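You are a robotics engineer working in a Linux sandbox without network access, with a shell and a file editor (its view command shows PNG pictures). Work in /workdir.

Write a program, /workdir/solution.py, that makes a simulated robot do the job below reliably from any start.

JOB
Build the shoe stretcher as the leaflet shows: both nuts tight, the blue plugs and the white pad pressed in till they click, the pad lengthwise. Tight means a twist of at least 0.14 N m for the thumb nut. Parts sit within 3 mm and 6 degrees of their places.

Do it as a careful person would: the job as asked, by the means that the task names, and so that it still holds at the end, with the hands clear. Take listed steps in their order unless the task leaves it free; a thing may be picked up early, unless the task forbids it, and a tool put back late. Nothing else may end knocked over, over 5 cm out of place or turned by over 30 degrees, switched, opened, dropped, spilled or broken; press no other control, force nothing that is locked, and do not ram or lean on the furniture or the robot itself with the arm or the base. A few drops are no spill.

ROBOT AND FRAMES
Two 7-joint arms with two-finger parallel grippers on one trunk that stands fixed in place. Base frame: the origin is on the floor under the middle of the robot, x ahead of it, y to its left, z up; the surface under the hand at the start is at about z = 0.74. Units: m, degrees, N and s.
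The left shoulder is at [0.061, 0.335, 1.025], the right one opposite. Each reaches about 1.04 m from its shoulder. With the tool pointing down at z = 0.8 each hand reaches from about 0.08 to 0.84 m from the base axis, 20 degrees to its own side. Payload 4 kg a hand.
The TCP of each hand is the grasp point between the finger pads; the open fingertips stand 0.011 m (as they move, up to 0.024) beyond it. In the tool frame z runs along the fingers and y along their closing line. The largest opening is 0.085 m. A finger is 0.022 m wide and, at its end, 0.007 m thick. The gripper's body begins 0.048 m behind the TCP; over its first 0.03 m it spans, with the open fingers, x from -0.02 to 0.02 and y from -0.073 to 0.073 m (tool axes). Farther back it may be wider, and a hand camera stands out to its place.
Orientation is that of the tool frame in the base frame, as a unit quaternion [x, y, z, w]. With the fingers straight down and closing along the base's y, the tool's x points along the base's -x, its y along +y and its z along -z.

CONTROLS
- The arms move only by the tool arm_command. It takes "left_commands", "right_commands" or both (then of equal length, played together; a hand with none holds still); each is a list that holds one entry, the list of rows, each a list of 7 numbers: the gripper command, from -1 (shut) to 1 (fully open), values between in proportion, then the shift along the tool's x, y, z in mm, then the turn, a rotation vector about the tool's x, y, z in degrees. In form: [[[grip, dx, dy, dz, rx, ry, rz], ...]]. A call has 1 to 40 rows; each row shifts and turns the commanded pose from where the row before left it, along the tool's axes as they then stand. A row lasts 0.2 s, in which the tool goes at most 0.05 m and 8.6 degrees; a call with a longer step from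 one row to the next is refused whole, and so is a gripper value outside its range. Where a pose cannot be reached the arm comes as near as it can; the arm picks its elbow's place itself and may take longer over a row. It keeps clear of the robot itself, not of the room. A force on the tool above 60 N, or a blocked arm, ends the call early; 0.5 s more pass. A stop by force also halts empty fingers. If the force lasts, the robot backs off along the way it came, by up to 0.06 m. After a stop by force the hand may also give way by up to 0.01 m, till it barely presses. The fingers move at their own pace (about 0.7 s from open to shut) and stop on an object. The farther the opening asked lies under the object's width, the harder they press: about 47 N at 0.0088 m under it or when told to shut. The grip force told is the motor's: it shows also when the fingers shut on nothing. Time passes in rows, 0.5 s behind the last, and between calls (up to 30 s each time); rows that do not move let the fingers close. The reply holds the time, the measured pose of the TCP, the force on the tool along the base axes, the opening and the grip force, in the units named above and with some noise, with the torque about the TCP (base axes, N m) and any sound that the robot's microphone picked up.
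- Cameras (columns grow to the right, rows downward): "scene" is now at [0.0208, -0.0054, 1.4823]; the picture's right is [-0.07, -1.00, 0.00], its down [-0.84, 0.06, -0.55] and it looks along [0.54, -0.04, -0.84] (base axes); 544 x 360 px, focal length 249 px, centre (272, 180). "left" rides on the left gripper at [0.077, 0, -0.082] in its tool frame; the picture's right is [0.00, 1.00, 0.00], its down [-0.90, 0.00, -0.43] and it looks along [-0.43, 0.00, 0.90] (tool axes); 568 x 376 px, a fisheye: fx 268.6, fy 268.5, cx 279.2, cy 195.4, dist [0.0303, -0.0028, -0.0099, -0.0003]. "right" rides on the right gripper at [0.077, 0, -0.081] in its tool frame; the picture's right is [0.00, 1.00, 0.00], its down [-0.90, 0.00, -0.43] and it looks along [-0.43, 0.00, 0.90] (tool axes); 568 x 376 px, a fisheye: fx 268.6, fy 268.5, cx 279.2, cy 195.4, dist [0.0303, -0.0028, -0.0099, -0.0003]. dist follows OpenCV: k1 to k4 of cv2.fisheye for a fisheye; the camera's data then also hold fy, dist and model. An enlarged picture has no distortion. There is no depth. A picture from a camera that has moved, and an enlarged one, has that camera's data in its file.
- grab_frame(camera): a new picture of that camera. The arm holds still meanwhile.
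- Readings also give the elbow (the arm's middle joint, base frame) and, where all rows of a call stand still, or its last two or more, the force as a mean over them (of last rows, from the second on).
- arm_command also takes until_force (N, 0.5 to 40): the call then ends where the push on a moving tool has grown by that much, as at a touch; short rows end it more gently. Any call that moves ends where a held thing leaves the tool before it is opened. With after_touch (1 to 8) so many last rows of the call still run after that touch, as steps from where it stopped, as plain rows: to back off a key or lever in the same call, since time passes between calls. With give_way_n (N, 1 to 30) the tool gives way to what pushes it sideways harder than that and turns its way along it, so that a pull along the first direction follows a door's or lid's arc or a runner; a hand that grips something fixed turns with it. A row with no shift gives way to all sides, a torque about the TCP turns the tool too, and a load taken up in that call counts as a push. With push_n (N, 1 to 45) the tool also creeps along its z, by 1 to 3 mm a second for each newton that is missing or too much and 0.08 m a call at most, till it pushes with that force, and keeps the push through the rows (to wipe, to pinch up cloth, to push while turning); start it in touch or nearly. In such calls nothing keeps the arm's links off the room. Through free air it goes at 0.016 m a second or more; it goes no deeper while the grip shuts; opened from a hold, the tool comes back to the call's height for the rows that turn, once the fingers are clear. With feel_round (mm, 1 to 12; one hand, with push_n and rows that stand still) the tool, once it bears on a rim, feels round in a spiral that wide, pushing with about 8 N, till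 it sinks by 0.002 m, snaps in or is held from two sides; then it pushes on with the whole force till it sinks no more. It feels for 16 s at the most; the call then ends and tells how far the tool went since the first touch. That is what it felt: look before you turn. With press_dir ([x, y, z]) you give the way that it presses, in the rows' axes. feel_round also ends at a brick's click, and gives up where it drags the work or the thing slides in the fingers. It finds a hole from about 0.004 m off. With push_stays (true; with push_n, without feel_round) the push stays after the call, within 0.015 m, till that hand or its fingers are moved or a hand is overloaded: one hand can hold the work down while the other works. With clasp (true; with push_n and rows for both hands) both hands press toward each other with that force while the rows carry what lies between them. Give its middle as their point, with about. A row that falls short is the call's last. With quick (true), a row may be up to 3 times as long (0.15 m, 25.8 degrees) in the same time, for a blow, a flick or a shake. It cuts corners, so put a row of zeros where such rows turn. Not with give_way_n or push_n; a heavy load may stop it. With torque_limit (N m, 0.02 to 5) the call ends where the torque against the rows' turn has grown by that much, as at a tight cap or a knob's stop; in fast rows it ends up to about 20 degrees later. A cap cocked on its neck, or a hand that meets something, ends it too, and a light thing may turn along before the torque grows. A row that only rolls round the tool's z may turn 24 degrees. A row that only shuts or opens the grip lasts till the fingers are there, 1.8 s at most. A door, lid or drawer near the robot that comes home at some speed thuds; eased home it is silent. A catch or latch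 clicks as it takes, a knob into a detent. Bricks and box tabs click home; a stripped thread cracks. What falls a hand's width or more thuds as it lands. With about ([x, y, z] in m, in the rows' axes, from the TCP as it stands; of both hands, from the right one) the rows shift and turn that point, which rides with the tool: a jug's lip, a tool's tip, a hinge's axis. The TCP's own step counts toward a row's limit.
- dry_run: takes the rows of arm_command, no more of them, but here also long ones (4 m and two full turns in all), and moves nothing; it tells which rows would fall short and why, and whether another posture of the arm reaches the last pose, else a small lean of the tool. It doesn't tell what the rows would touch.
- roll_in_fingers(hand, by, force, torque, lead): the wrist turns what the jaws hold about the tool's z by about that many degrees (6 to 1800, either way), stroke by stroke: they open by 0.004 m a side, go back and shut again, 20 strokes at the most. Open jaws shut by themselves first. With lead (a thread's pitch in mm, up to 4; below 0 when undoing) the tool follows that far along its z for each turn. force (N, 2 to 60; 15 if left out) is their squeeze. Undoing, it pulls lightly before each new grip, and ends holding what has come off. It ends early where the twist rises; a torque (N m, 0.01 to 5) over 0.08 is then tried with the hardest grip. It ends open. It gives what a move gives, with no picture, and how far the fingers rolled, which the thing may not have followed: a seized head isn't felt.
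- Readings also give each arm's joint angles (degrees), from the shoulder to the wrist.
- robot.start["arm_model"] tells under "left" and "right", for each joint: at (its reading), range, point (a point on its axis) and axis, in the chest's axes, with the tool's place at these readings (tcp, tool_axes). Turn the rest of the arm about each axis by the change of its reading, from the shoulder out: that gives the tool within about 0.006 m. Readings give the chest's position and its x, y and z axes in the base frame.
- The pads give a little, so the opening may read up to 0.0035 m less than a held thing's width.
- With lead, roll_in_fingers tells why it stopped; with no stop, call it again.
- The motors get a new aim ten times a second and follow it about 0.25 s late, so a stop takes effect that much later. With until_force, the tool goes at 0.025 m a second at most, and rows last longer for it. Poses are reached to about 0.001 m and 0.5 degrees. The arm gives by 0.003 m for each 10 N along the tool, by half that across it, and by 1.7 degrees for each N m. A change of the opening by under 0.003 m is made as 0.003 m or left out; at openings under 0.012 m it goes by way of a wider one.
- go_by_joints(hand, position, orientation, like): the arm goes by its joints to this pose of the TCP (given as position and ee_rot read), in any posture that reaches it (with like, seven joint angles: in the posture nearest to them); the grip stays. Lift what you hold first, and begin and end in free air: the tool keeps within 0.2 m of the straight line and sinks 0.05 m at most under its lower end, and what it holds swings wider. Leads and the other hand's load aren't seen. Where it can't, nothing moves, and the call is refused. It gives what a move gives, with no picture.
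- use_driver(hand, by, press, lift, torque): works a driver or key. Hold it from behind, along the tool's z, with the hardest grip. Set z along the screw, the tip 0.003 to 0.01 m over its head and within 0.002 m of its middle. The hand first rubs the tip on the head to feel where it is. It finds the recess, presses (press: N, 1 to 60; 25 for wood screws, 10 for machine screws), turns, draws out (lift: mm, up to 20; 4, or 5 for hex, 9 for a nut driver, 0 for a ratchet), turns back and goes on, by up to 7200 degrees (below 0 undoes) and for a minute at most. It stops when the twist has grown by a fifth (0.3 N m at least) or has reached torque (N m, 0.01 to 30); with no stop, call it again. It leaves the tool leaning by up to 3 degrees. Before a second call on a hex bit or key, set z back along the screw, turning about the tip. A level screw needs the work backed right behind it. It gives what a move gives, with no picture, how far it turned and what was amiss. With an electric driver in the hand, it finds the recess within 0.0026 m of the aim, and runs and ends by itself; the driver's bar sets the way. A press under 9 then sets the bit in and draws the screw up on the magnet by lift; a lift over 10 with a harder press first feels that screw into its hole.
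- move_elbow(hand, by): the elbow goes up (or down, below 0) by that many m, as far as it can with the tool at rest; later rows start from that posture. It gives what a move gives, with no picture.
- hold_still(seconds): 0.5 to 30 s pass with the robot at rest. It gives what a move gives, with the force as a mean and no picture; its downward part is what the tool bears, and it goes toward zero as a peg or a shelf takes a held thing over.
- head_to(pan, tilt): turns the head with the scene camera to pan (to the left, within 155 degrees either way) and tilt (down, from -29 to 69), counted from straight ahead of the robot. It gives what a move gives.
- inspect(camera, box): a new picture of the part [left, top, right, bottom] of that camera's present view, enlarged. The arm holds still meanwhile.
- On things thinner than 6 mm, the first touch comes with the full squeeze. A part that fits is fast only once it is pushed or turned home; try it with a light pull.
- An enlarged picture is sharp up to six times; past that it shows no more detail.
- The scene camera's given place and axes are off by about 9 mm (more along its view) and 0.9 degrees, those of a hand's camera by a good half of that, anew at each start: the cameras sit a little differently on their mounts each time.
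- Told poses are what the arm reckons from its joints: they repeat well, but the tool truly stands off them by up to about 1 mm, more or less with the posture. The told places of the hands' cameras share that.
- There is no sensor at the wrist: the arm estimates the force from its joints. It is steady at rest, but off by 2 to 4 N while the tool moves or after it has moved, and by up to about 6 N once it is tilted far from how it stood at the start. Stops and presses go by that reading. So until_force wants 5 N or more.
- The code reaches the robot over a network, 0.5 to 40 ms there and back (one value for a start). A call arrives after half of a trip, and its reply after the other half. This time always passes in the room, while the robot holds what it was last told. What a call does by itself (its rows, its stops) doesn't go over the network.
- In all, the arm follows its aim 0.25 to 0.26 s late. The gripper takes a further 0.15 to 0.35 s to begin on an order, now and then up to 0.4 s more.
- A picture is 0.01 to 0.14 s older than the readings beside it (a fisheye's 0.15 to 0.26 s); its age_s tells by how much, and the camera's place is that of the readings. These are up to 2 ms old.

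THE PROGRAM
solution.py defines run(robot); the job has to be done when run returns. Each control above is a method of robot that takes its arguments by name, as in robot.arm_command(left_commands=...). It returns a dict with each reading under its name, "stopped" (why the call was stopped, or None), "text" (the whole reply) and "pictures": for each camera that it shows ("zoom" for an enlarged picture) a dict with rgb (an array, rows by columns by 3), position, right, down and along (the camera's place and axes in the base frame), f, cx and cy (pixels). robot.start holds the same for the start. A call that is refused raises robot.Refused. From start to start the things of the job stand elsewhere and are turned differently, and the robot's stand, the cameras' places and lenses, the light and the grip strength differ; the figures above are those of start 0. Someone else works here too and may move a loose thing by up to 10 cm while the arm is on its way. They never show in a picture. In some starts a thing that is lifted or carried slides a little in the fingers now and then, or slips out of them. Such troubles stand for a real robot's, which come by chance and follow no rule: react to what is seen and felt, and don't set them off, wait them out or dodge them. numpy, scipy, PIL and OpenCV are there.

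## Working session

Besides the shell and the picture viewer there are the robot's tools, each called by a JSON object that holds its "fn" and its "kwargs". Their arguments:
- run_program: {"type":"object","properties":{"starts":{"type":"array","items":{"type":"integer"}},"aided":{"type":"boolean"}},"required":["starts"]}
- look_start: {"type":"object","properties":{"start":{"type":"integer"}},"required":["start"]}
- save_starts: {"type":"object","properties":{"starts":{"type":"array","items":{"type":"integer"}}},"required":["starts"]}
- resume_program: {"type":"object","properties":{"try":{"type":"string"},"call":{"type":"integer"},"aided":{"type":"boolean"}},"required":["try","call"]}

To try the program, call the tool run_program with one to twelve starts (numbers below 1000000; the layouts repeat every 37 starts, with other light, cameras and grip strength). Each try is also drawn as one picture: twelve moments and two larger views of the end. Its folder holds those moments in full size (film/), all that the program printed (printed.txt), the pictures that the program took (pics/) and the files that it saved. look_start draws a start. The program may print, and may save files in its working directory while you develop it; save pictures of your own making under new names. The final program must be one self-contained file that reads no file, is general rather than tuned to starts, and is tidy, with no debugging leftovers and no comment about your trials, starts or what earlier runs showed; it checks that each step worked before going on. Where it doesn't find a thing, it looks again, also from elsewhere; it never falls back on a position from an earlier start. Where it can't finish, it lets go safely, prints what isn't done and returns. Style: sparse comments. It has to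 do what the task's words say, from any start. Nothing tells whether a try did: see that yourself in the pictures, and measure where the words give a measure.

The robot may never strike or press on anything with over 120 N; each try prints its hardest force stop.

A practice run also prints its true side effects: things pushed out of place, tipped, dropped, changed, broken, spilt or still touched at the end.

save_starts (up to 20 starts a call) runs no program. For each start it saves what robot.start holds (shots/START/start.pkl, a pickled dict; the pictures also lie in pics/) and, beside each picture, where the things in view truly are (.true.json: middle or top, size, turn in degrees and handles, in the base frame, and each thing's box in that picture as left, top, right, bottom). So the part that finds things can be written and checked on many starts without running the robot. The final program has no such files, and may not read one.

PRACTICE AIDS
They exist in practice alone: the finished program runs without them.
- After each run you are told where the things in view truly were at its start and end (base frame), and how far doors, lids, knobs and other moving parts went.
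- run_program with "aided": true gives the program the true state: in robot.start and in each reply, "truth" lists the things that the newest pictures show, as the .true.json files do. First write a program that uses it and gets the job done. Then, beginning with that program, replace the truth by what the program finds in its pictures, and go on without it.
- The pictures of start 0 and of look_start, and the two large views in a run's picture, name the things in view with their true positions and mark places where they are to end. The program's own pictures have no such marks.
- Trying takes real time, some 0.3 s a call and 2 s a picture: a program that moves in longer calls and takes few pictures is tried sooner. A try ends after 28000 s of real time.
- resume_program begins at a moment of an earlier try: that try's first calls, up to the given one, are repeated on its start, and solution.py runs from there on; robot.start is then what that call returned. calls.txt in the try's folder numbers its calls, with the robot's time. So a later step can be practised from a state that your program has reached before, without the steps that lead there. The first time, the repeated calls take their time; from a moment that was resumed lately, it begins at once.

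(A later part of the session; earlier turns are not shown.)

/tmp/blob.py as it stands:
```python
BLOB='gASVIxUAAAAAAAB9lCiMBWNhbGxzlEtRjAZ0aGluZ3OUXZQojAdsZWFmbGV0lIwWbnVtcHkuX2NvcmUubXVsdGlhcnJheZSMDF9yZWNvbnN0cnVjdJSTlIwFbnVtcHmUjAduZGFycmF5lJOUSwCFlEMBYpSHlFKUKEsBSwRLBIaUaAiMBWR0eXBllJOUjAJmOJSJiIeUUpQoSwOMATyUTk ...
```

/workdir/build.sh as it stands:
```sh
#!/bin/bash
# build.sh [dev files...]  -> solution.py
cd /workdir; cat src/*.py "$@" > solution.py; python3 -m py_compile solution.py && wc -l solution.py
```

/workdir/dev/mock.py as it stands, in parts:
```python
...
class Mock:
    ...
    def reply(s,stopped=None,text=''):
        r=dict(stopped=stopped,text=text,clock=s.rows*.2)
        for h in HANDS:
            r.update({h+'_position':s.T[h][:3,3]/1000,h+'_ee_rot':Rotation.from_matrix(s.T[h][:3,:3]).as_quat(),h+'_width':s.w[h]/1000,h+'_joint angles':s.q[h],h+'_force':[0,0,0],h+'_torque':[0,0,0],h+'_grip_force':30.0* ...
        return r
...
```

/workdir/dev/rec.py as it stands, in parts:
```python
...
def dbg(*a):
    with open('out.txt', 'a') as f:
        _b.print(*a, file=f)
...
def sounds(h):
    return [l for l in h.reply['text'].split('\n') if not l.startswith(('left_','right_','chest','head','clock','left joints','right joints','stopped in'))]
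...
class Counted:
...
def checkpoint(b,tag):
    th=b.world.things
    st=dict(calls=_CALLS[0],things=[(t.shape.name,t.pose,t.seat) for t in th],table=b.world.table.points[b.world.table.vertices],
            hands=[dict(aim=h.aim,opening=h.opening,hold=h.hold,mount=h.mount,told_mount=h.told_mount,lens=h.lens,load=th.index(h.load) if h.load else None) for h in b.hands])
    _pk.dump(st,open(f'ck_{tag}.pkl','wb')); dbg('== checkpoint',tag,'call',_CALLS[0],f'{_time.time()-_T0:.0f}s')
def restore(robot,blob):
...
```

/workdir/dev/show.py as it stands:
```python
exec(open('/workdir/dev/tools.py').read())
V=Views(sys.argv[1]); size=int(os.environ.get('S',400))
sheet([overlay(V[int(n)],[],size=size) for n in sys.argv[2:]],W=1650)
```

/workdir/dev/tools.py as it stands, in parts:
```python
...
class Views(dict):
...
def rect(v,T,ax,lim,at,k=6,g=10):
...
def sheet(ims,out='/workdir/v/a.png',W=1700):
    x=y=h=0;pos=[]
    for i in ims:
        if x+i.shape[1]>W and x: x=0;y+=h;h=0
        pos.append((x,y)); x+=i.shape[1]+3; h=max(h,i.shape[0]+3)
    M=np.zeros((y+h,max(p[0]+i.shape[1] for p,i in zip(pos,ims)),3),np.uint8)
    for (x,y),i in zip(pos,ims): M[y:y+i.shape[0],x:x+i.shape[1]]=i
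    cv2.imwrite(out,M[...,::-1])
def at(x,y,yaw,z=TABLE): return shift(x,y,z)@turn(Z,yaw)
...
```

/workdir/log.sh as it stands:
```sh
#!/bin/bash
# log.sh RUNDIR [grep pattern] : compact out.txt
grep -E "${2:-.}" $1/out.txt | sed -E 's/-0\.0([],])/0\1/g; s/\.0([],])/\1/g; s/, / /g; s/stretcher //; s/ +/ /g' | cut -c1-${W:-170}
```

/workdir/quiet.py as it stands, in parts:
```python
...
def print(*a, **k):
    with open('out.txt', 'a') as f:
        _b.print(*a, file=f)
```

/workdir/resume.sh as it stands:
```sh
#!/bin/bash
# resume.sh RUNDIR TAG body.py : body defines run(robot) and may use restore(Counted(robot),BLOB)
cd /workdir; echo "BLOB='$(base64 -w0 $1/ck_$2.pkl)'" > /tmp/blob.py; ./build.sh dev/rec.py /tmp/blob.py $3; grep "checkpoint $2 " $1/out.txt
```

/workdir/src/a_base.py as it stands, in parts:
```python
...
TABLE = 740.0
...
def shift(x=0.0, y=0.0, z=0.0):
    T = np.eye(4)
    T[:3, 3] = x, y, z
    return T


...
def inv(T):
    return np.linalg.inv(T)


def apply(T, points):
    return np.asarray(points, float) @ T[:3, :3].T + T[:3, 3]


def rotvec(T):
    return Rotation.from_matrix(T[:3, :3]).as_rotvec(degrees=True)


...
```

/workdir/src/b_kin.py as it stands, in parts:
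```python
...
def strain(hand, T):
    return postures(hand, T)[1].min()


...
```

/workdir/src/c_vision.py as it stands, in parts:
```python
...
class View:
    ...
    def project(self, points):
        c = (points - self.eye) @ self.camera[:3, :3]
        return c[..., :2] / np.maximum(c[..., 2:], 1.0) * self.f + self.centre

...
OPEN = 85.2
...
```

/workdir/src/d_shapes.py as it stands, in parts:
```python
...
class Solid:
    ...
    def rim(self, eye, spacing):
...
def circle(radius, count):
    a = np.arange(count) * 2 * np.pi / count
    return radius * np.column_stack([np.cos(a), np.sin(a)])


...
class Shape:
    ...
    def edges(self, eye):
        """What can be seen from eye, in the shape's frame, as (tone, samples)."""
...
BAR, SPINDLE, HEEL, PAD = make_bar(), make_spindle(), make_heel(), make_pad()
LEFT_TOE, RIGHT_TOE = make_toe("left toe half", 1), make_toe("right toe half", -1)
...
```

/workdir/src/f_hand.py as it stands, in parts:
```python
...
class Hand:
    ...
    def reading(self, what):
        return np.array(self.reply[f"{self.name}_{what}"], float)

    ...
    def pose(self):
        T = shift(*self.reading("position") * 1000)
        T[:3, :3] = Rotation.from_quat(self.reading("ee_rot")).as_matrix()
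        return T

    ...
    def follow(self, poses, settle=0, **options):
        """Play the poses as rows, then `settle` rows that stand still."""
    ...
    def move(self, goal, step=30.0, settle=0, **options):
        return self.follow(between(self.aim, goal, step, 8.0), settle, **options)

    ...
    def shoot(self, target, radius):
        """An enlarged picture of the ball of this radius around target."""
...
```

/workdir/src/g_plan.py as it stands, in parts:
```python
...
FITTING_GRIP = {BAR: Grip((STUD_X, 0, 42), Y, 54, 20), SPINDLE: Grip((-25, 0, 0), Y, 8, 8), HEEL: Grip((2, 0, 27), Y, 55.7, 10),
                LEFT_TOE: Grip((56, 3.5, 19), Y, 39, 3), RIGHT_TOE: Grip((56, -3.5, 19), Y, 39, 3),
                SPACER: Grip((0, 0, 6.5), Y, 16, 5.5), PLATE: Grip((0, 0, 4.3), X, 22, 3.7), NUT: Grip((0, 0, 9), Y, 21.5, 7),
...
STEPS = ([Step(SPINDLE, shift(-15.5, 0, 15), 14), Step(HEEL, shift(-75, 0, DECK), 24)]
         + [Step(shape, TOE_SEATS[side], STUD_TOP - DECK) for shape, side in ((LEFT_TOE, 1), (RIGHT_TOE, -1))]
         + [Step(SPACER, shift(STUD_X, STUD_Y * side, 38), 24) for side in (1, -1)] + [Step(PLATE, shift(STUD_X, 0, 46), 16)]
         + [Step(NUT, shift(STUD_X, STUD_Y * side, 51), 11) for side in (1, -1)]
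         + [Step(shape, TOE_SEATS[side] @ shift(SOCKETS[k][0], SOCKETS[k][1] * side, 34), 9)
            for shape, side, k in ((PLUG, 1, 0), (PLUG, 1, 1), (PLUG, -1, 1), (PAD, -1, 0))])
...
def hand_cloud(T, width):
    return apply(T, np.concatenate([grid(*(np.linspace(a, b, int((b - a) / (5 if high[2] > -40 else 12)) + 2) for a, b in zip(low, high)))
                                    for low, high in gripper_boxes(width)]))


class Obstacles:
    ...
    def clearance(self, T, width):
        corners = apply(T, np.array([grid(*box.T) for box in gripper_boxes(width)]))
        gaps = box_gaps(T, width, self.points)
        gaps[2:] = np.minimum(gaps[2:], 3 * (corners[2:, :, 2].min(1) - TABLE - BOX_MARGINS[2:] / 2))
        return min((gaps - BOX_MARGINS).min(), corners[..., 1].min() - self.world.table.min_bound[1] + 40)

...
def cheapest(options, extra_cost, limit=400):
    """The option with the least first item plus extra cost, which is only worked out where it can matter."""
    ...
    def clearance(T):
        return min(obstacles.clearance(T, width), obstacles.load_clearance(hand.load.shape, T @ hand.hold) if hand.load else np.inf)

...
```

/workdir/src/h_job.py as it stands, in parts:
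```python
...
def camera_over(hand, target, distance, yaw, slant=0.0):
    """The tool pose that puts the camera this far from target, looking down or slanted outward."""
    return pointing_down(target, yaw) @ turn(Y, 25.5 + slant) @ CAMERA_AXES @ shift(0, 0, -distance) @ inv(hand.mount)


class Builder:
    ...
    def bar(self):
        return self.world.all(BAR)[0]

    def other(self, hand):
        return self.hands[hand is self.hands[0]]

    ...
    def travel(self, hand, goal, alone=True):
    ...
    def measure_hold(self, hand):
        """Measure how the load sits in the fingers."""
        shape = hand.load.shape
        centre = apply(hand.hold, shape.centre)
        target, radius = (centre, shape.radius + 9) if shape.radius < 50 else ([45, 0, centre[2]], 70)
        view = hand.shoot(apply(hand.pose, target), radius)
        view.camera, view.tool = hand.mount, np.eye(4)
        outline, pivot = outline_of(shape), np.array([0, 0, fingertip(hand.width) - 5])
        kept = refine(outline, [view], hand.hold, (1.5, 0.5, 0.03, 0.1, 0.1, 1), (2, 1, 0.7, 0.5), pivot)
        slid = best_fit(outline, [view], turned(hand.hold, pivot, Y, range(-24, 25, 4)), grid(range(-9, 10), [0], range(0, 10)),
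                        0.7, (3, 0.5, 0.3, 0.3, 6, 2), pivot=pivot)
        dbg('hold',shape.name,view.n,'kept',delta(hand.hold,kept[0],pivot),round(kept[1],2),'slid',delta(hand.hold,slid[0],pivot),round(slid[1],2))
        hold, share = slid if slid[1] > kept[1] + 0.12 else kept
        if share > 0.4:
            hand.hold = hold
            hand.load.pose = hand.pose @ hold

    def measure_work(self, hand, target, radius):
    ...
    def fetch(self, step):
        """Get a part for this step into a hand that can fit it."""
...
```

```bash
cd /workdir && cat dev/mock.py; cat shots/0/pics/*scene*.true.json 2>/dev/null | head -c 3000
```

```text
"""Offline stand-in for the robot: kinematics, flat-shaded pictures, sticky grasps.  usage: mock.py SEED..."""
import sys,os,time,traceback,pickle
sys.path.insert(0,'/workdir'); os.chdir('/workdir'); from tr import things as true_things
SRC=open(os.environ.get('SOL','/workdir/solution.py')).read()
exec(compile(SRC,'/workdir/solution.py','exec'))
COL={BAR:(190,185,180),SPINDLE:(200,50,40),RACK:(170,120,70),REST:(170,120,70),CRADLE:(170,120,70),LEFT_TOE:(215,165,105),RIGHT_TOE:(215,165,105),HEEL:(215,165,105),
     PLATE:(50,48,45),PAD:(235,225,205),NUT:(160,120,20),SPACER:(175,170,165),PLUG:(30,70,150),LEAFLET:(225,215,190)}
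def layout(seed):
    rng=np.random.default_rng(seed); th=[]
    def put(shape,x,y,yaw,z=0):
        T=turn(Z,yaw)@shape.rests[0]; c=apply(T,shape.centre); return Thing(shape,shift(x-c[0],y-c[1],TABLE+z)@T)
    def free(t,m): return not th or cKDTree(np.concatenate([o.cloud[:,:2] for o in th])).query(t.cloud[::5,:2])[0].min()>m
    def scatter(shape,xr,yr,yaw,m=14):
        for _ in range(500):
            t=put(shape,rng.uniform(*xr),rng.uniform(*yr),rng.uniform(*yaw))
            if free(t,m) and t.corners[:,0].min()>near+25 and min(np.linalg.norm((t.centre-shoulder(h))[:2]) for h in HANDS)<870: th.append(t); return
        raise RuntimeError(shape.name)
    near=rng.choice([220,220,270,320])
    th.append(put(LEAFLET,rng.uniform(880,1020)+near-220,rng.uniform(-150,200),rng.uniform(-15,15)))
    s=put(SPINDLE,396+near,rng.choice([-50,0,50,100,150]),-90); th+=[s,Thing(REST,s.pose@shift(0,0,-20))]
    y0=s.centre[1]; th.append(put(RACK,near+405,y0-470,0)); th.append(put(CRADLE,near+465,y0+240,90))
    scatter(BAR,(335,620) if rng.random()<.85 else (700,800),(-170,130),(0,360))
    for t in (LEFT_TOE,RIGHT_TOE): scatter(t,(490,820),(-370,-120),(-130,-50))
    scatter(HEEL,(440,890),(-140,560),(0,360)); scatter(PLATE,(560,870),(140,460),(-35,35))
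    for t in (NUT,NUT,SPACER,SPACER): scatter(t,(340,920),(-60,650),(0,360))
    for t in (PAD,PLUG,PLUG,PLUG): scatter(t,(300,900),(-620,0),(0,360),8)
    return th,near
class Mock:
    class Refused(Exception): pass
    def __init__(s,seed):
        s.things,s.near=layout(seed); s.rng=np.random.default_rng(seed+1); s.n=0; s.rows=0; s.pics=0; s.notes=[]
        s.T={'left':pointing_down([446,113,1076],180),'right':pointing_down([553,-364,990],180)}; s.w={h:OPEN for h in HANDS}; s.held={h:None for h in HANDS}
        s.mount=shift(77,0,-82)@CAMERA_AXES; s.q={'left':np.r_[[0]*6,144.],'right':np.r_[[0]*6,-153.]}
        s.start=s.reply(); s.start['pictures']={h:dict(s.cam(h),rgb=np.zeros((376,568,3),np.uint8),f=268.6,cx=279.2,cy=195.4) for h in HANDS}
        s.drop=float(os.environ.get('DROP',0))
    def cam(s,h):
        C=s.T[h]@s.mount; return dict(position=C[:3,3]/1000,right=C[:3,0],down=C[:3,1],along=C[:3,2])
    def reply(s,stopped=None,text=''):
        r=dict(stopped=stopped,text=text,clock=s.rows*.2)
        for h in HANDS:
            r.update({h+'_position':s.T[h][:3,3]/1000,h+'_ee_rot':Rotation.from_matrix(s.T[h][:3,:3]).as_quat(),h+'_width':s.w[h]/1000,h+'_joint angles':s.q[h],h+'_force':[0,0,0],h+'_torque':[0,0,0],h+'_grip_force':30.0*bool(s.held[h])})
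        return r
    def note(s,m):
        if m not in s.notes: s.notes.append(m)
    def let_go(s,h):
        t,_=s.held[h]; s.held[h]=None
        if any(v and v[0] is t for v in s.held.values()): return
        bar=[o for o in s.things if o.shape is BAR][0]
        for st in STEPS:
            G=bar.pose@st.seat
            if st.shape is t.shape and np.linalg.norm((G-t.pose)[:2,3])<2 and t.pose[2,2]>.99: t.pose[:3,3]=G[:3,3]; t.seat=st.seat; return
        rest=min(t.shape.rests[-1 if t.shape is SPINDLE else 0:],key=lambda r:angle(r[2,:3],t.pose[2,:3]))
        t.pose=nudged(t.pose,np.append([0,0,0],rotvec(swing(t.pose[:3,:3]@rest[2,:3],Z))),t.centre); t.pose[2,3]=TABLE+rest[2,3]
        tree=cKDTree(np.concatenate([o.cloud[:,:2] for o in s.things if o is not t])); P=t.pose
        for k in range(300):
            if tree.query(t.cloud[::3,:2])[0].min()>3: break
            t.pose=shift(*s.rng.normal(0,3+k/2,2))@P
    def grip(s,h,w):
        if s.held[h]:
            if w>s.w[h]: s.let_go(h); s.w[h]=w
            return
        if w<s.w[h]:
            for t in s.things:
                if np.linalg.norm(t.centre-s.T[h][:3,3])>t.shape.radius+60: continue
                p=apply(inv(s.T[h]),t.cloud); tip=fingertip(w+9); p=p[(abs(p[:,0])<11)&(p[:,2]<tip)&(p[:,2]>tip-37)&(abs(p[:,1])<s.w[h]/2+1)]
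                if len(p) and np.ptp(p[:,1])>w:
                    s.w[h]=np.ptp(p[:,1]); s.held[h]=(t,shift(0,-(p[:,1].max()+p[:,1].min())/2)@inv(s.T[h])@t.pose)
                    H=s.held[h][1]; a=H[1,:3].copy()
                    if len(t.shape.spins)>2 and abs(a[2])<.5: a[2]=0
                    else: a=np.where(abs(a)==abs(a).max(),a,0)
                    s.held[h]=(t,nudged(H,np.append([0,0,0],rotvec(swing(H[:3,:3]@a,Y))),np.array([0,0,tip-6]))); return
        s.w[h]=min(w,OPEN) if w<84.9 else OPEN
    def arm_command(s,left_commands=None,right_commands=None,**o):
        s.n+=1; h='left' if left_commands else 'right'; rows=(left_commands or right_commands)[0]
        assert 0<len(rows)<=40
        for r in rows:
            s.rows+=1
            assert np.linalg.norm(r[1:4])<=50 and np.linalg.norm(r[4:])<=(8.6 if np.linalg.norm(r[1:6])>1e-6 else 24),r
            s.grip(h,42.5*(r[0]+1)); T=s.T[h]@shift(*r[1:4])@turn(r[4:])
            if strain(h,T)==np.inf and s.n>4: s.note(f'unreachable {h} call {s.n}')
            else: s.q[h]=best_posture(h,T)
            s.T[h]=T
            if s.held[h]: s.held[h][0].pose=T@s.held[h][1]
            for t in s.things:
                if not any(v and v[0] is t for v in s.held.values()) and np.linalg.norm(t.centre-T[:3,3])<t.shape.radius+250 and t.shape not in (PLUG,PAD) and box_gaps(T,s.w[h],t.cloud).min()<=0: s.note(f'hit {t.shape.name} call {s.n}')
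            if s.held[h] and np.linalg.norm(r[1:4])>5 and s.rng.random()<s.drop:
                s.note(f'dropped {s.held[h][0].shape.name}'); s.let_go(h); s.w[h]=42.5*(r[0]+1); return s.reply('the held thing left the tool')
        return s.reply(text='click' if o.get('push_n',0)>20 or o.get('until_force',0)>20 else '')
    def roll_in_fingers(s,hand,**o):
        s.n+=1
        if s.held[hand]: s.T[hand]=shift(0,0,-9)@s.T[hand]; s.let_go(hand)
        s.w[hand]=30; return s.reply(text=os.environ.get('ROLL','the twist rose, and held the torque asked'))
    def hold_still(s,**o): return s.reply()
    def go_by_joints(s,hand,position,orientation,like=None):
        s.T[hand]=shift(*np.array(position)*1000); s.T[hand][:3,:3]=Rotation.from_quat(orientation).as_matrix(); s.q[hand]=best_posture(hand,s.T[hand]); return s.reply()
    def inspect(s,camera,box):
        s.pics+=1
        a=np.tan((np.array(box).reshape(2,2)-[279.2,195.4])/268.6); f=568/(a[1]-a[0]).max(); c=284-f*a.mean(0)
        pic=dict(s.cam(camera),f=f,cx=c[0],cy=c[1],rgb=np.zeros((568,568,3),np.uint8)); v=View(pic,s.T[camera]@s.mount,s.T[camera],0); im=pic['rgb']; im[:]=(200,180,150)
        def fill(P,col):
            if ((P-v.eye)@v.camera[:3,2]).max()>5: cv2.fillConvexPoly(im,cv2.convexHull((np.clip(v.project(P),-3e4,3e4)*16).round().astype(np.int32)),col,cv2.LINE_8,4)
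        g=v.on_plane(np.stack(np.meshgrid(np.arange(568),np.arange(568)),-1),TABLE); im[(g[...,0]>s.near)&(abs(g[...,1])<700)]=(100,120,138)
        items=[]
        for t in s.things:
            for k,so in enumerate(t.shape.solids):
                col=COL[t.shape] if t.shape is not SPINDLE else (COL[SPINDLE],COL[NUT],COL[BAR],COL[NUT])[k]
                items.append((t.corners[:,2].min()+1e-3*k,apply(t.pose,so.corners),col))
            for tone,e,facing in t.shape.marks:
                if tone=='dark' and (v.eye-t.centre)@(t.pose[:3,:3]@facing)>0: items.append((t.corners[:,2].min()+.1,apply(t.pose,e[:,0]),(90,60,35) if len(e)==20 else (35,22,12)))
        for _,P,col in sorted(items,key=lambda i:i[0]): fill(P,col)
        for b in gripper_boxes(s.w[camera])[:10]: fill(apply(s.T[camera],grid(*b.T)),(30,28,26))
        pic['rgb']=np.clip(cv2.GaussianBlur(im,(0,0),.8)+s.rng.normal(0,1.5,(568,568,1)),0,255).astype(np.uint8)
        if os.environ.get('PICS'): cv2.imwrite(f'{s.pics:03d}.png',pic['rgb'][...,::-1])
        return dict(pictures=dict(zoom=pic))
Hand.find_mount=lambda self:True
if __name__=='__main__':
    for seed in map(int,sys.argv[1:]):
        d=f'/tmp/mock/{seed}'; os.system(f'rm -rf {d}; mkdir -p {d}'); os.chdir(d); m=Mock(seed); t=time.time()
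        try: run(m)
        except Exception: print(''.join(traceback.format_exc().splitlines(True)[-7:]))
        print(seed,f'{time.time()-t:.0f}s calls',m.n,'rows',m.rows,'pics',m.pics,'fitted',sum(t.seat is not None for t in m.things),m.notes[:8],flush=True)
{"time_s": 0.0, "things": [{"name": "stretcher bar", "centre": [0.427, 0.01, 0.771], "size": [0.27, 0.068, 0.062], "yaw": -33.0, "tilt": 0, "foot_top_z": [0.74, 0.802], "box": [232, 164, 285, 231]}, {"name": "stretcher spindle", "centre": [0.616, 0.0, 0.76], "size": [0.351, 0.022, 0.022], "yaw": -90.0, "tilt": 11, "foot_top_z": [0.747, 0.773], "box": [211, 146, 305, 155]}, {"name": "left toe half", "centre": [0.661, -0.275, 0.757], "size": [0.16, 0.039, 0.034], "yaw": -86.0, "tilt": 0, "foot_top_z": [0.74, 0.774], "box": [308, 132, 349, 146]}, {"name": "right toe half", "centre": [0.499, -0.352, 0.757], "size": [0.16, 0.039, 0.034], "yaw": -93.0, "tilt": 0, "foot_top_z": [0.74, 0.774], "box": [334, 163, 379, 177]}, {"name": "heel block", "centre": [0.822, 0.349, 0.763], "size": [0.058, 0.056, 0.046], "yaw": 174.0, "tilt": 0, "foot_top_z": [0.74, 0.786], "box": [163, 108, 180, 124]}, {"name": "link plate", "centre": [0.769, 0.158, 0.742], "size": [0.022, 0.07, 0.005], "yaw": 4.0, "tilt": 0, "foot_top_z": [0.74, 0.745], "box": [210, 122, 228, 128]}, {"name": "spacer ring", "centre": [0.72, 0.289, 0.744], "size": [0.016, 0.016, 0.008], "yaw": -63.0, "tilt": 0, "foot_top_z": [0.74, 0.748]}, {"name": "spacer ring", "centre": [0.406, 0.332, 0.744], "size": [0.016, 0.016, 0.008], "yaw": -111.0, "tilt": 0, "foot_top_z": [0.74, 0.748]}, {"name": "thumb nut", "centre": [0.402, 0.406, 0.746], "size": [0.022, 0.022, 0.012], "yaw": 115.0, "tilt": 0, "foot_top_z": [0.74, 0.752], "box": [134, 205, 142, 212]}, {"name": "thumb nut",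 "centre": [0.56, 0.142, 0.746], "size": [0.022, 0.022, 0.012], "yaw": 176.0, "tilt": 0, "foot_top_z": [0.74, 0.752], "box": [218, 162, 224, 168]}, {"name": "pressure plug", "centre": [0.777, -0.454, 0.748], "size": [0.016, 0.016, 0.022], "yaw": -48.0, "tilt": 90, "foot_top_z": [0.738, 0.757]}, {"name": "pressure plug", "centre": [0.572, -0.223, 0.748], "size": [0.016, 0.016, 0.022], "yaw": -42.0, "tilt": 90, "foot_top_z": [0.738, 0.757]}, {"name": "pressure plug", "centre": [0.565, -0.364, 0.748], "size": [0.016, 0.016, 0.022], "yaw": -120.0, "tilt": 90, "foot_top_z": [0.738, 0.757]}, {"name": "instep pad", "centre": [0.761, -0.145, 0.752], "size": [0.034, 0.019, 0.024], "yaw": -87.0, "tilt": 180, "foot_top_z": [0.74, 0.763], "box": [288, 119, 297, 125]}]}
```

```bash
cd /workdir && cat > dev/e5.py <<'EOF'
def side_view(b,L,p,yaws):
    ob=Obstacles(b.world,[],[hand_cloud(b.other(L).pose,60)])
    opts=[(strain(L.name,T)+abs(s-65)/6+d/200,T) for y in yaws for s in (45,55,65,72) for d in (220,280,340) for T in [camera_over(L,p,d,y,s)]]
    best=cheapest(opts,lambda o:0 if ob.clearance(o[1],OPEN)>20 else np.inf)
    if best:
        try: b.travel(L,best[1],alone=False); return True
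        except Trouble as e: dbg(e)
def run(robot):
    b=restore(Counted(robot),BLOB); L,R=b.hands
    for h in b.hands: h.aim=h.pose
    step=STEPS[2]; hand=b.fetch(step)
    over=lambda height: b.bar.pose @ shift(0, 0, height) @ step.seat @ inv(hand.hold)
    b.travel(hand,over(72)); b.measure_hold(hand); b.measure_work(hand, apply(hand.pose, [25, 0, hand.pose[2, 3] - TABLE - 20]), 85)
    p=apply(b.bar.pose,[90,24,45]); side_view(b,L,p,range(-150,-60,10))
    hand.move(over(61),5,2); checkpoint(b,'toe'); L.shoot(p,60)
    B=b.bar.pose[:3,:3]
    for h in (55,50,46,43,41,39,37,35,33,30,27):
        hand.move(over(h),1.5,2)
        dbg(h,(B.T@(hand.pose-over(h))[:3,3]).round(1),(B.T@rotvec(hand.pose@inv(over(h)))).round(1),(B.T@hand.reading('force')).round(1),(B.T@hand.reading('torque')).round(2))
        if h in (43,): L.shoot(p,60)
        if hand.reading('force')[2]>14: break
    L.shoot(p,60); R.shoot(apply(hand.load.pose,[0,0,34]),15)
EOF
./resume.sh runs/013_start0 2 dev/e5.py
```

```text
1437 solution.py
== checkpoint 2 call 81 123s
```

{"fn": "resume_program", "kwargs": {"try": "013_start0", "call": 81}}

```text
start 0: the program ran to its end; ended at 195 s after 26 calls; force stops 0; side effects: st left is still touched; picture: runs/017_start0/film.png
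truly, at the start (base frame, m): stretcher bar middle [0.427, 0.01, 0.771], turned -33.0 degrees; stretcher spindle middle [0.616, 0.0, 0.76], turned -90.0 degrees; left toe half middle [0.661, -0.275, 0.757], turned -86.0 degrees; right toe half middle [0.499, -0.352, 0.757], turned -93.0 degrees; heel block middle [0.822, 0.349, 0.763], turned 174.0 degrees; link plate middle [0.769, 0.158, 0.742], turned 4.0 degrees; spacer ring middle [0.72, 0.289, 0.744], turned -63.0 degrees; spacer ring middle [0.406, 0.332, 0.744], turned -111.0 degrees; thumb nut middle [0.402, 0.406, 0.746], turned 115.0 degrees; thumb nut middle [0.56, 0.142, 0.746], turned 176.0 degrees; pressure plug middle [0.777, -0.454, 0.748], turned -48.0 degrees; pressure plug middle [0.572, -0.223, 0.748], turned -42.0 degrees; pressure plug middle [0.565, -0.364, 0.748], turned -120.0 degrees; instep pad middle [0.761, -0.145, 0.752], turned -87.0 degrees
truly, at the end (base frame, m): stretcher bar middle [0.42, 0.073, 0.771], turned -70.0 degrees; stretcher spindle middle [0.416, 0.086, 0.755], turned -70.0 degrees; left toe half middle [0.492, -0.041, 0.799], turned -69.0 degrees; right toe half middle [0.499, -0.352, 0.757], turned -93.0 degrees; heel block middle [0.394, 0.146, 0.767], turned -70.0 degrees; link plate middle [0.769, 0.158, 0.742], turned 4.0 degrees; spacer ring middle [0.406, 0.332, 0.744], turned -111.0 degrees; thumb nut middle [0.402, 0.406, 0.746], turned 115.0 degrees; thumb nut middle [0.56, 0.142, 0.746], turned 176.0 degrees; pressure plug middle [0.572, -0.223, 0.748], turned -42.0 degrees; instep pad middle [0.761, -0.145, 0.752], turned -87.0 degrees; leaflet middle [0.958, 0.032, 0.873], turned -103.0 degrees
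```

```bash
cd /workdir && ./log.sh runs/017_start0; ls runs/017_start0 runs/017_start0/pics; S=410 python3 dev/show.py runs/017_start0 4 5 6 7
```

```text
 travel left [1.2 -0.6 1.1 0.2 0 0] [ 30. -7. 62. 112. -8. 50. 37.] [-119. 24. -107. 111. 21. 53. 6.]
 travel right [-0.1 -0.4 -0.1 -0.1 -0.1 -0.3] [ 23. 55. 37. 68. -32. 67. 108.] [ 0. 52. -13. 67. 11. 62. 81.]
confirm left toe half 1 [-1.3 0.1 0 0 0 0.1] 0.69
pick right left toe half [ 660.12 -274.54 757.05] lean 0.0 True 14 [-0.1 0 -0.2 -0.1 -0.1 0.2] None
 travel right [0.4 -0.3 -0.3 0.2 0.1 0] [ 56. 43. 36. 88. -28. 58. 98.] [ 26. 40. -15. 87. 12. 54. 65.]
hold left toe half 2 kept [-0.1 0 0 0 0 0.2] 0.74 slid [-0.1 -0.1 -0.1 0 -0.3 0.2] 0.73
work 3 [-0.3 1.6 0 0 0 0.7] 0.83
 travel left [0.5 0.4 -0.5 0.3 0.1 -0.1] [-10. 83. -5. 68. -62. 100. 152.] [-19. 85. -23. 68. -47. 89. 145.]
== checkpoint toe call 93 21s
55 [ 0. 0.4 -0.1] [0. 0.1 0.1] [0.5 0.2 0.1] [ 0.03 0.16 -0.03]
50 [ 0.1 0.6 -0.1] [0. 0.1 0.1] [-0.2 -0. 0.4] [ 0.01 0.11 -0.1 ]
46 [0.1 0.3 1.1] [0. 0.3 0.2] [ 0.2 -0.6 2.9] [ 0.05 0.11 -0.01]
43 [1. 0.4 1.2] [-0. 0.4 0.1] [ 3.2 -1. 3.8] [ 0.04 0.34 -0.06]
41 [1.2 0.6 1.5] [-0. 0.2 0.2] [ 4.1 -1.2 4.8] [ 0.01 0.35 -0.04]
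39 [1.5 0.4 1.8] [0.1 0.2 0.1] [ 4.7 -0.7 5. ] [ 0.03 0.45 -0.04]
37 [1.8 0.5 2.8] [0.1 0.4 0.1] [ 4.3 -0.8 6.2] [-0.02 0.39 0.03]
35 [1.8 0.5 4. ] [0.1 0.4 0.2] [ 4.4 -1.6 9.2] [-0.07 0.32 0.09]
33 [1.8 0.8 5.9] [0.1 0.4 0.3] [ 4.6 -3. 13.6] [-0.1 0.26 0.16]
30 [1.7 1. 8.8] [0.2 0.3 0.4] [ 4.9 -4.1 17.1] [-0.13 0.23 0.23]
runs/017_start0:
calls.txt
ck_toe.pkl
film
film.png
out.txt
pics
printed.txt
solution.py
views.pkl

runs/017_start0/pics:
107_zoom.json
107_zoom.png
114_zoom.json
114_zoom.png
115_zoom.json
115_zoom.png
118_zoom.json
118_zoom.png
124_zoom.json
124_zoom.png
132_zoom.json
132_zoom.png
133_zoom.json
133_zoom.png
```

View /workdir/v/a.png

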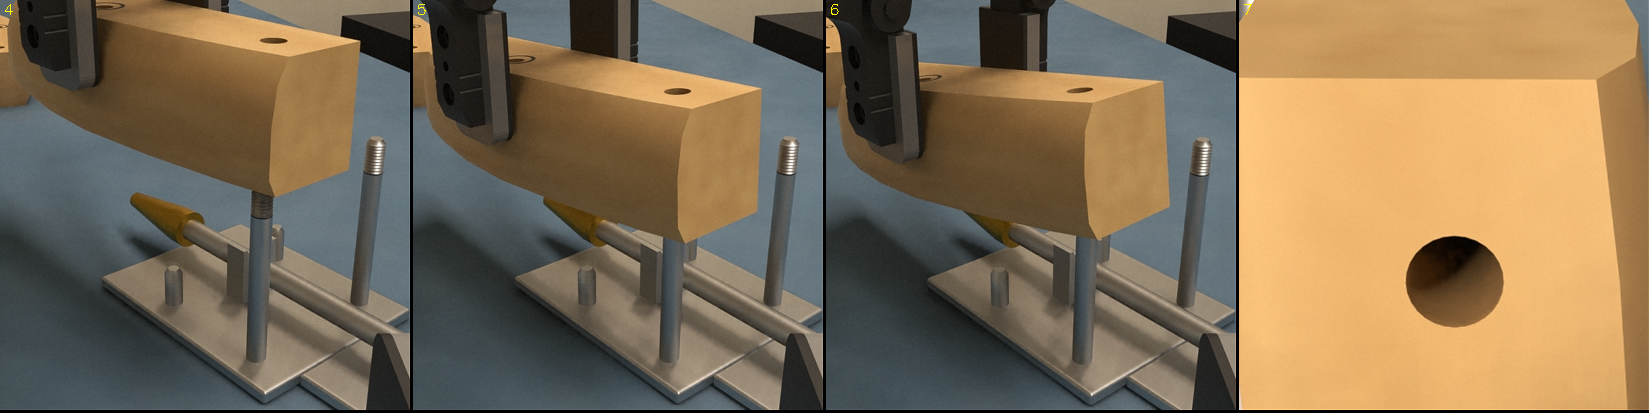

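```bash
cd /workdir
sed -i 's/LEFT_TOE: Grip((56, 3.5, 19), Y, 39, 3), RIGHT_TOE: Grip((56, -3.5, 19), Y, 39, 3),/LEFT_TOE: Grip((10, 2, 19), Y, 36, 2), RIGHT_TOE: Grip((10, -2, 19), Y, 36, 2),/' src/g_plan.py
cat > dev/side.py <<'EOF'
def side_view(b,L,p,yaws):
    ob=Obstacles(b.world,[],[hand_cloud(b.other(L).pose,60)])
    opts=[(strain(L.name,T)+abs(s-65)/6+d/200,T) for y in yaws for s in (45,55,65,72) for d in (220,280,340) for T in [camera_over(L,p,d,y,s)]]
    best=cheapest(opts,lambda o:0 if ob.clearance(o[1],OPEN)>20 else np.inf)
    if best:
        try: b.travel(L,best[1],alone=False); return True
        except Trouble as e: dbg(e)
def state(b,hand,T,*a):
    B=b.bar.pose[:3,:3]
    dbg(*a,(B.T@(hand.pose-T)[:3,3]).round(1),(B.T@rotvec(hand.pose@inv(T))).round(1),(B.T@hand.reading('force')).round(1),'STOP' if hand.reply['stopped'] else '')
EOF
cat dev/side.py >> dev/rec.py
cat > dev/e5.py <<'EOF'
def run(robot):
    b=restore(Counted(robot),BLOB); L,R=b.hands
    for h in b.hands: h.aim=h.pose
    step=STEPS[2]; hand=b.fetch(step); dbg(hand.width); b.measure_hold(hand)
    over=lambda height,x=0,y=0: b.bar.pose @ shift(x, y, height) @ step.seat @ inv(hand.hold)
    b.travel(hand,over(72)); b.measure_hold(hand); b.measure_work(hand, apply(hand.pose, [25, 0, hand.pose[2, 3] - TABLE - 20]), 85)
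    p=apply(b.bar.pose,[90,24,45]); side_view(b,L,p,range(-150,-60,10))
    hand.move(over(61),5,2); checkpoint(b,'toe'); L.shoot(p,60)
    hand.move(over(51),1.5,2,until_force=6); state(b,hand,over(0),'in')
    for x,y in [(0,0),(0,-.4),(0,-.8),(0,-1.2),(0,.4),(.4,-.4),(.8,-.4),(-.4,-.4),(-.8,-.4),(-1.2,-.4)]:
        hand.move(over(51,x,y),1.5,1); hand.move(over(43,x,y),1.2,2,until_force=6); state(b,hand,over(0),x,y)
        hand.move(over(51,x,y),3,1)
    b.measure_hold(hand);L.shoot(p,60)
EOF
./resume.sh runs/013_start0 2 dev/e5.py
```

```text
1438 solution.py
== checkpoint 2 call 81 123s
```

{"fn": "resume_program", "kwargs": {"try": "013_start0", "call": 81}}

```text
start 0: the program ran to its end; ended at 226 s after 47 calls; force stops 0; side effects: st left is still touched; picture: runs/018_start0/film.png
truly, at the start (base frame, m): stretcher bar middle [0.427, 0.01, 0.771], turned -33.0 degrees; stretcher spindle middle [0.616, 0.0, 0.76], turned -90.0 degrees; left toe half middle [0.661, -0.275, 0.757], turned -86.0 degrees; right toe half middle [0.499, -0.352, 0.757], turned -93.0 degrees; heel block middle [0.822, 0.349, 0.763], turned 174.0 degrees; link plate middle [0.769, 0.158, 0.742], turned 4.0 degrees; spacer ring middle [0.72, 0.289, 0.744], turned -63.0 degrees; spacer ring middle [0.406, 0.332, 0.744], turned -111.0 degrees; thumb nut middle [0.402, 0.406, 0.746], turned 115.0 degrees; thumb nut middle [0.56, 0.142, 0.746], turned 176.0 degrees; pressure plug middle [0.777, -0.454, 0.748], turned -48.0 degrees; pressure plug middle [0.572, -0.223, 0.748], turned -42.0 degrees; pressure plug middle [0.565, -0.364, 0.748], turned -120.0 degrees; instep pad middle [0.761, -0.145, 0.752], turned -87.0 degrees
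truly, at the end (base frame, m): stretcher bar middle [0.42, 0.075, 0.771], turned -70.0 degrees; stretcher spindle middle [0.415, 0.089, 0.755], turned -70.0 degrees; left toe half middle [0.49, -0.04, 0.806], turned -71.0 degrees; right toe half middle [0.499, -0.352, 0.757], turned -93.0 degrees; heel block middle [0.392, 0.148, 0.767], turned -70.0 degrees; link plate middle [0.769, 0.158, 0.742], turned 4.0 degrees; spacer ring middle [0.406, 0.332, 0.744], turned -111.0 degrees; thumb nut middle [0.402, 0.406, 0.746], turned 115.0 degrees; thumb nut middle [0.56, 0.142, 0.746], turned 176.0 degrees; instep pad middle [0.761, -0.145, 0.752], turned -87.0 degrees; leaflet middle [0.958, 0.032, 0.873], turned -103.0 degrees
```

```bash
cd /workdir && ./log.sh runs/018_start0 | grep -v travel; S=410 python3 dev/show.py runs/018_start0 3 4 5 7
```

```text
confirm left toe half 1 [-1.2 0.2 0 0 0 0] 0.7
pick right left toe half [ 660.19 -274.41 757.05] lean 0.0 True 14 [0.3 0.1 0.1 -0.1 -0.2 0] None
35.2
hold left toe half 2 kept [-0.4 1 0 0 0 0.7] 1.0 slid [-2.6 1.1 4.3 0.1 2.9 -0.4] 0.87
hold left toe half 3 kept [-0.1 -0.1 0 0 0 0.4] 1.0 slid [-1 0 1.7 0 1 0] 1.0
work 4 [-0.1 1.6 0 0 0 0] 0.74
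== checkpoint toe call 94 30s
in [-0.1 0.6 50.8] [-0.1 -0. 0. ] [ 0.6 -0. 0.3] 
0 0 [ 0.1 1. 47.4] [-0.1 -0. 0. ] [ 1.1 -0.1 0.7] STOP
0 -0.4 [ 0.2 0.5 47.1] [-0.1 -0. 0. ] [ 0.9 -0.3 1. ] STOP
0 -0.8 [ 0.3 0.3 46.9] [-0.1 -0. 0. ] [ 0.5 -0.9 1. ] STOP
0 -1.2 [ 0.6 0. 46.6] [-0.1 -0.2 0. ] [ 1.5 -0. -0.4] STOP
0 0.4 [ 1.1 1.9 46. ] [-0.1 -0. 0. ] [ 1.3 -0.6 0.9] STOP
0.4 -0.4 [ 2. 1.9 44.8] [-0.1 -0.2 0. ] [ 2.5 -1.3 3.2] 
0.8 -0.4 [ 1.1 1.6 45.2] [0. 0. 0.] [-1.9 0.9 3.5] 
-0.4 -0.4 [-0. 1.7 45.3] [0. 0. 0.] [0.7 1.4 1.6] 
-0.8 -0.4 [ 0.3 1.1 45.3] [-0. -0.1 0. ] [ 1.9 -0.1 1.5] 
-1.2 -0.4 [-0.4 1.5 45.6] [-0. -0.1 0. ] [-0.3 0.3 0.5] 
hold left toe half 6 kept [0.7 0 0 0 0 1.8] 0.37 slid [-1.1 0.3 -0.1 0 10.8 0.8] 1.0
```

View /workdir/v/a.png

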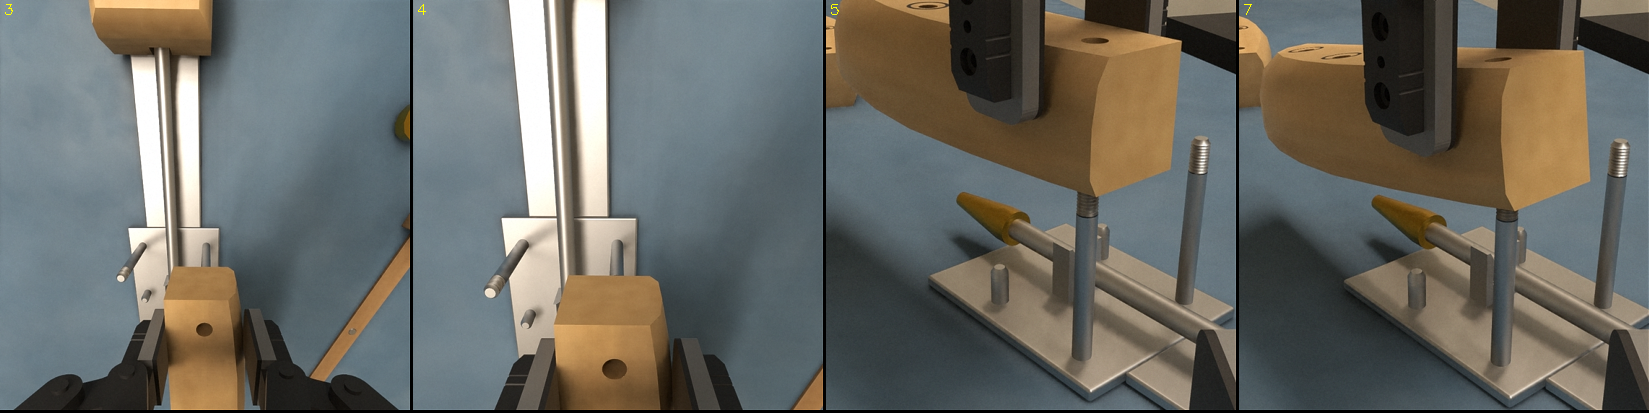

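```bash
cd /workdir && cat > /tmp/a.py <<'EOF'
exec(open('/workdir/dev/tools.py').read())
ims=[]
for run,ns in (('017',(4,5)),('018',(5,))):
    d=f'runs/{run}_start0'; V=Views(d); ck=pickle.load(open(d+'/ck_toe.pkl','rb'))
    bar=[p for n,p,s in ck['things'] if n=='stretcher bar'][0]; toe=[p for n,p,s in ck['things'] if n=='left toe half'][0]
    print(run,(inv(bar)@toe)[:3,3],rotvec(inv(bar)@toe))
    v=V[ns[0]]; print('eye',apply(inv(bar),v.eye))
    k=1.45
    im=cv2.resize(v.rgb,None,fx=k,fy=k,interpolation=cv2.INTER_CUBIC)
    def dot(P,c):
        for u in v.project(P): cv2.circle(im,tuple((((u+.5)*k-.5)*16).round().astype(int)),12,c,-1,cv2.LINE_AA,4)
    for tone,e in LEFT_TOE.edges(apply(inv(toe),v.eye)): dot(apply(toe,e[:,0]),(0,255,0))
    for tone,e in BAR.edges(apply(inv(bar),v.eye)): dot(apply(bar,e[:,0]),(255,0,0))
    for s in BAR.solids[2:]: dot(apply(bar,s.rim(apply(inv(bar),v.eye),2)[:,0]),(255,0,255))
    ims.append(im)
sheet(ims)
EOF
python3 /tmp/a.py
```

```text
017 [65.27 23.69 64.67] [0.02 0.13 0.13]
eye [-61.04 152.83 137.96]
018 [65.22 24.45 64.95] [-0.09 -0.05  0.  ]
eye [-62.53 150.95 137.88]
```

View /workdir/v/a.png

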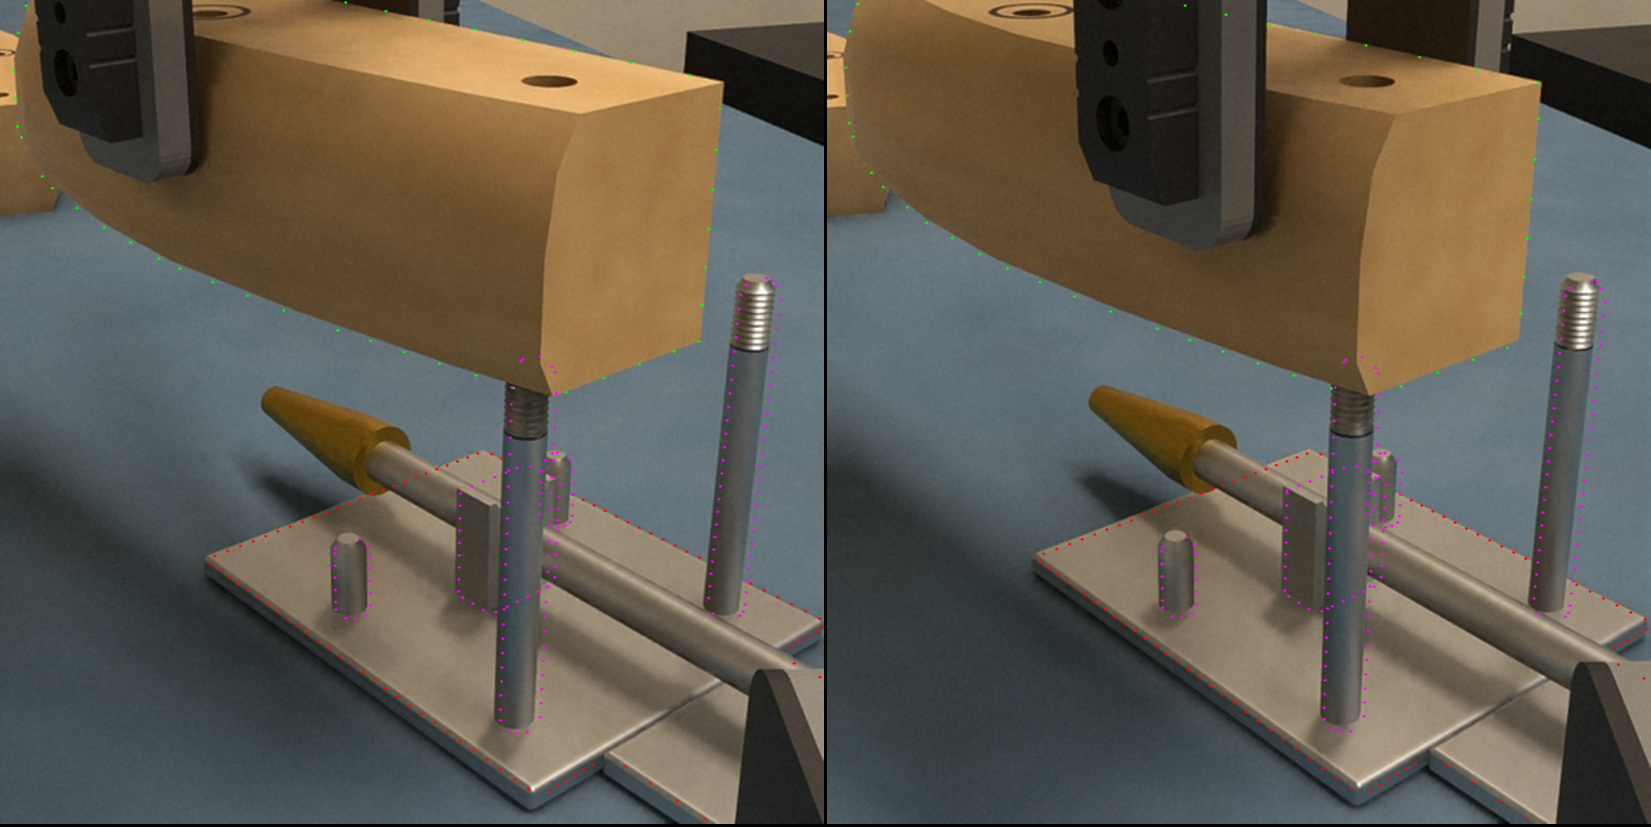

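```bash
cd /workdir && cat > /tmp/a.py <<'EOF'
exec(open('/workdir/dev/tools.py').read())
ims=[]
for run,n in (('017',3),('018',4)):
    d=f'runs/{run}_start0'; V=Views(d); ck=pickle.load(open(d+'/ck_toe.pkl','rb'))
    bar=[p for n_,p,s in ck['things'] if n_=='stretcher bar'][0]
    v=V[n]; print('eye',apply(inv(bar),v.eye))
    ims.append(rect(v,bar,'xy',((55,75),(-34,-14)),62,k=18,g=5))
    ims.append(rect(v,bar,'xy',((45,70),(-38,-18)),4,k=18,g=5))
sheet(ims)
EOF
python3 /tmp/a.py; python3 - <<'EOF'
exec(open('/workdir/dev/tools.py').read())
V=Views('/workdir/runs/008_start0')
for n,m in V.meta.items():
    if np.linalg.norm(m['target'][:2]-[427,10])<160 and m['radius']<200: print(n,m['hand'],m['target'].round(),m['radius'],apply(inv(at(427,10,-33)),m['camera'][:3,3]).round())
EOF
```

```text
eye [ 47.29  27.51 201.64]
eye [ -0.13  24.41 202.96]
15 left [509. -43. 750.] 55 [ 98.  -1. 238.]
16 left [509. -43. 750.] 55 [ 98.  -2. 240.]
17 left [509. -43. 750.] 55 [ 98.  -1. 239.]
18 left [509. -43. 750.] 55 [-90.   0. 143.]
19 left [509. -43. 750.] 55 [100. 187. 142.]
20 left [509. -43. 750.] 55 [  98. -115.  210.]
21 left [347.  62. 750.] 55 [-94.  -2. 239.]
22 left [347.  62. 750.] 55 [-95. 187. 142.]
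```

View /workdir/v/a.png

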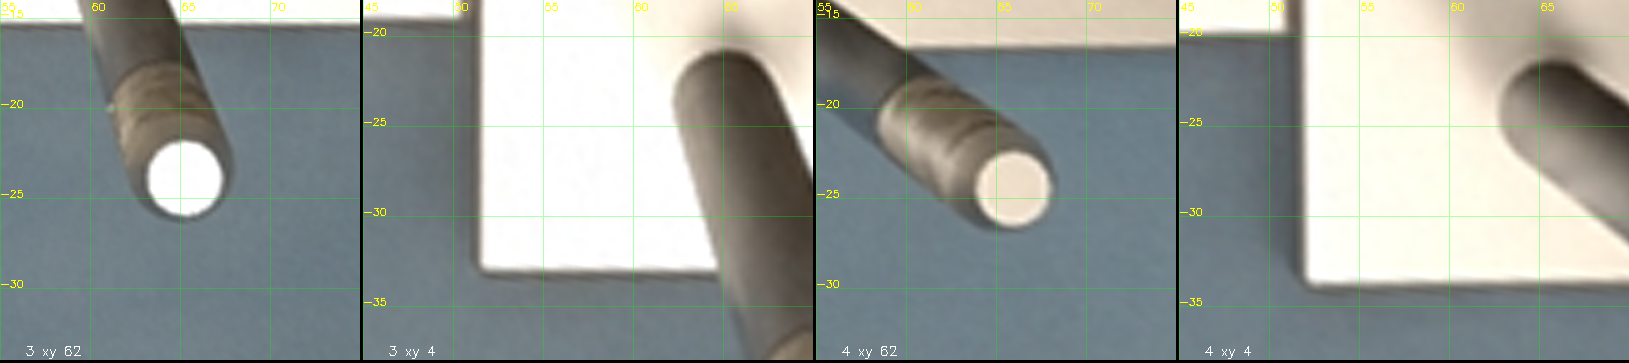

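```bash
cd /workdir && sed -i 's/LEFT_TOE: Grip((10, 2, 19), Y, 36, 2), RIGHT_TOE: Grip((10, -2, 19), Y, 36, 2),/LEFT_TOE: Grip((-7, 0.5, 19), Y, 33, 2), RIGHT_TOE: Grip((-7, -0.5, 19), Y, 33, 2),/' src/g_plan.py
sed -i 's/else (\[45, 0, centre\[2\]\], 70)/else ([np.clip(centre[0], -30, 45), 0, centre[2]], 70)/' src/h_job.py
cat > dev/e5.py <<'EOF'
def run(robot):
    b=restore(Counted(robot),BLOB); L,R=b.hands
    for h in b.hands: h.aim=h.pose
    step=STEPS[2]; hand=b.fetch(step); dbg(hand.width); b.measure_hold(hand)
    over=lambda height,x=0,y=0: b.bar.pose @ shift(x, y, height) @ step.seat @ inv(hand.hold)
    b.travel(hand,over(72,60)); b.measure_work(hand, apply(b.bar.pose, [65, 0, 30]), 50)
    hand.move(over(72),settle=3); b.measure_hold(hand); b.measure_work(hand, apply(hand.pose, [25, 0, hand.pose[2, 3] - TABLE - 20]), 85)
    p=apply(b.bar.pose,[90,24,45]); side_view(b,L,p,range(-150,-60,10))
    hand.move(over(61),5,2); L.shoot(p,60)
    hand.move(over(50),1.5,2,until_force=6); state(b,hand,over(0),'in'); checkpoint(b,'toe')
    hand.move(over(40),1.5,2,until_force=6); state(b,hand,over(0),'ledge')
    if hand.reply['stopped']:
        hand.follow([],2,push_n=10,feel_round=2); state(b,hand,over(0),'felt'); dbg(hand.reply['stopped'],sounds(hand))
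    L.shoot(p,60)
    hand.move(shift(0,0,-45)@hand.aim,3,2,until_force=8); state(b,hand,over(0),'down')
    b.measure_hold(hand);L.shoot(p,60)
EOF
./resume.sh runs/013_start0 2 dev/e5.py
```

```text
1441 solution.py
== checkpoint 2 call 81 123s
```

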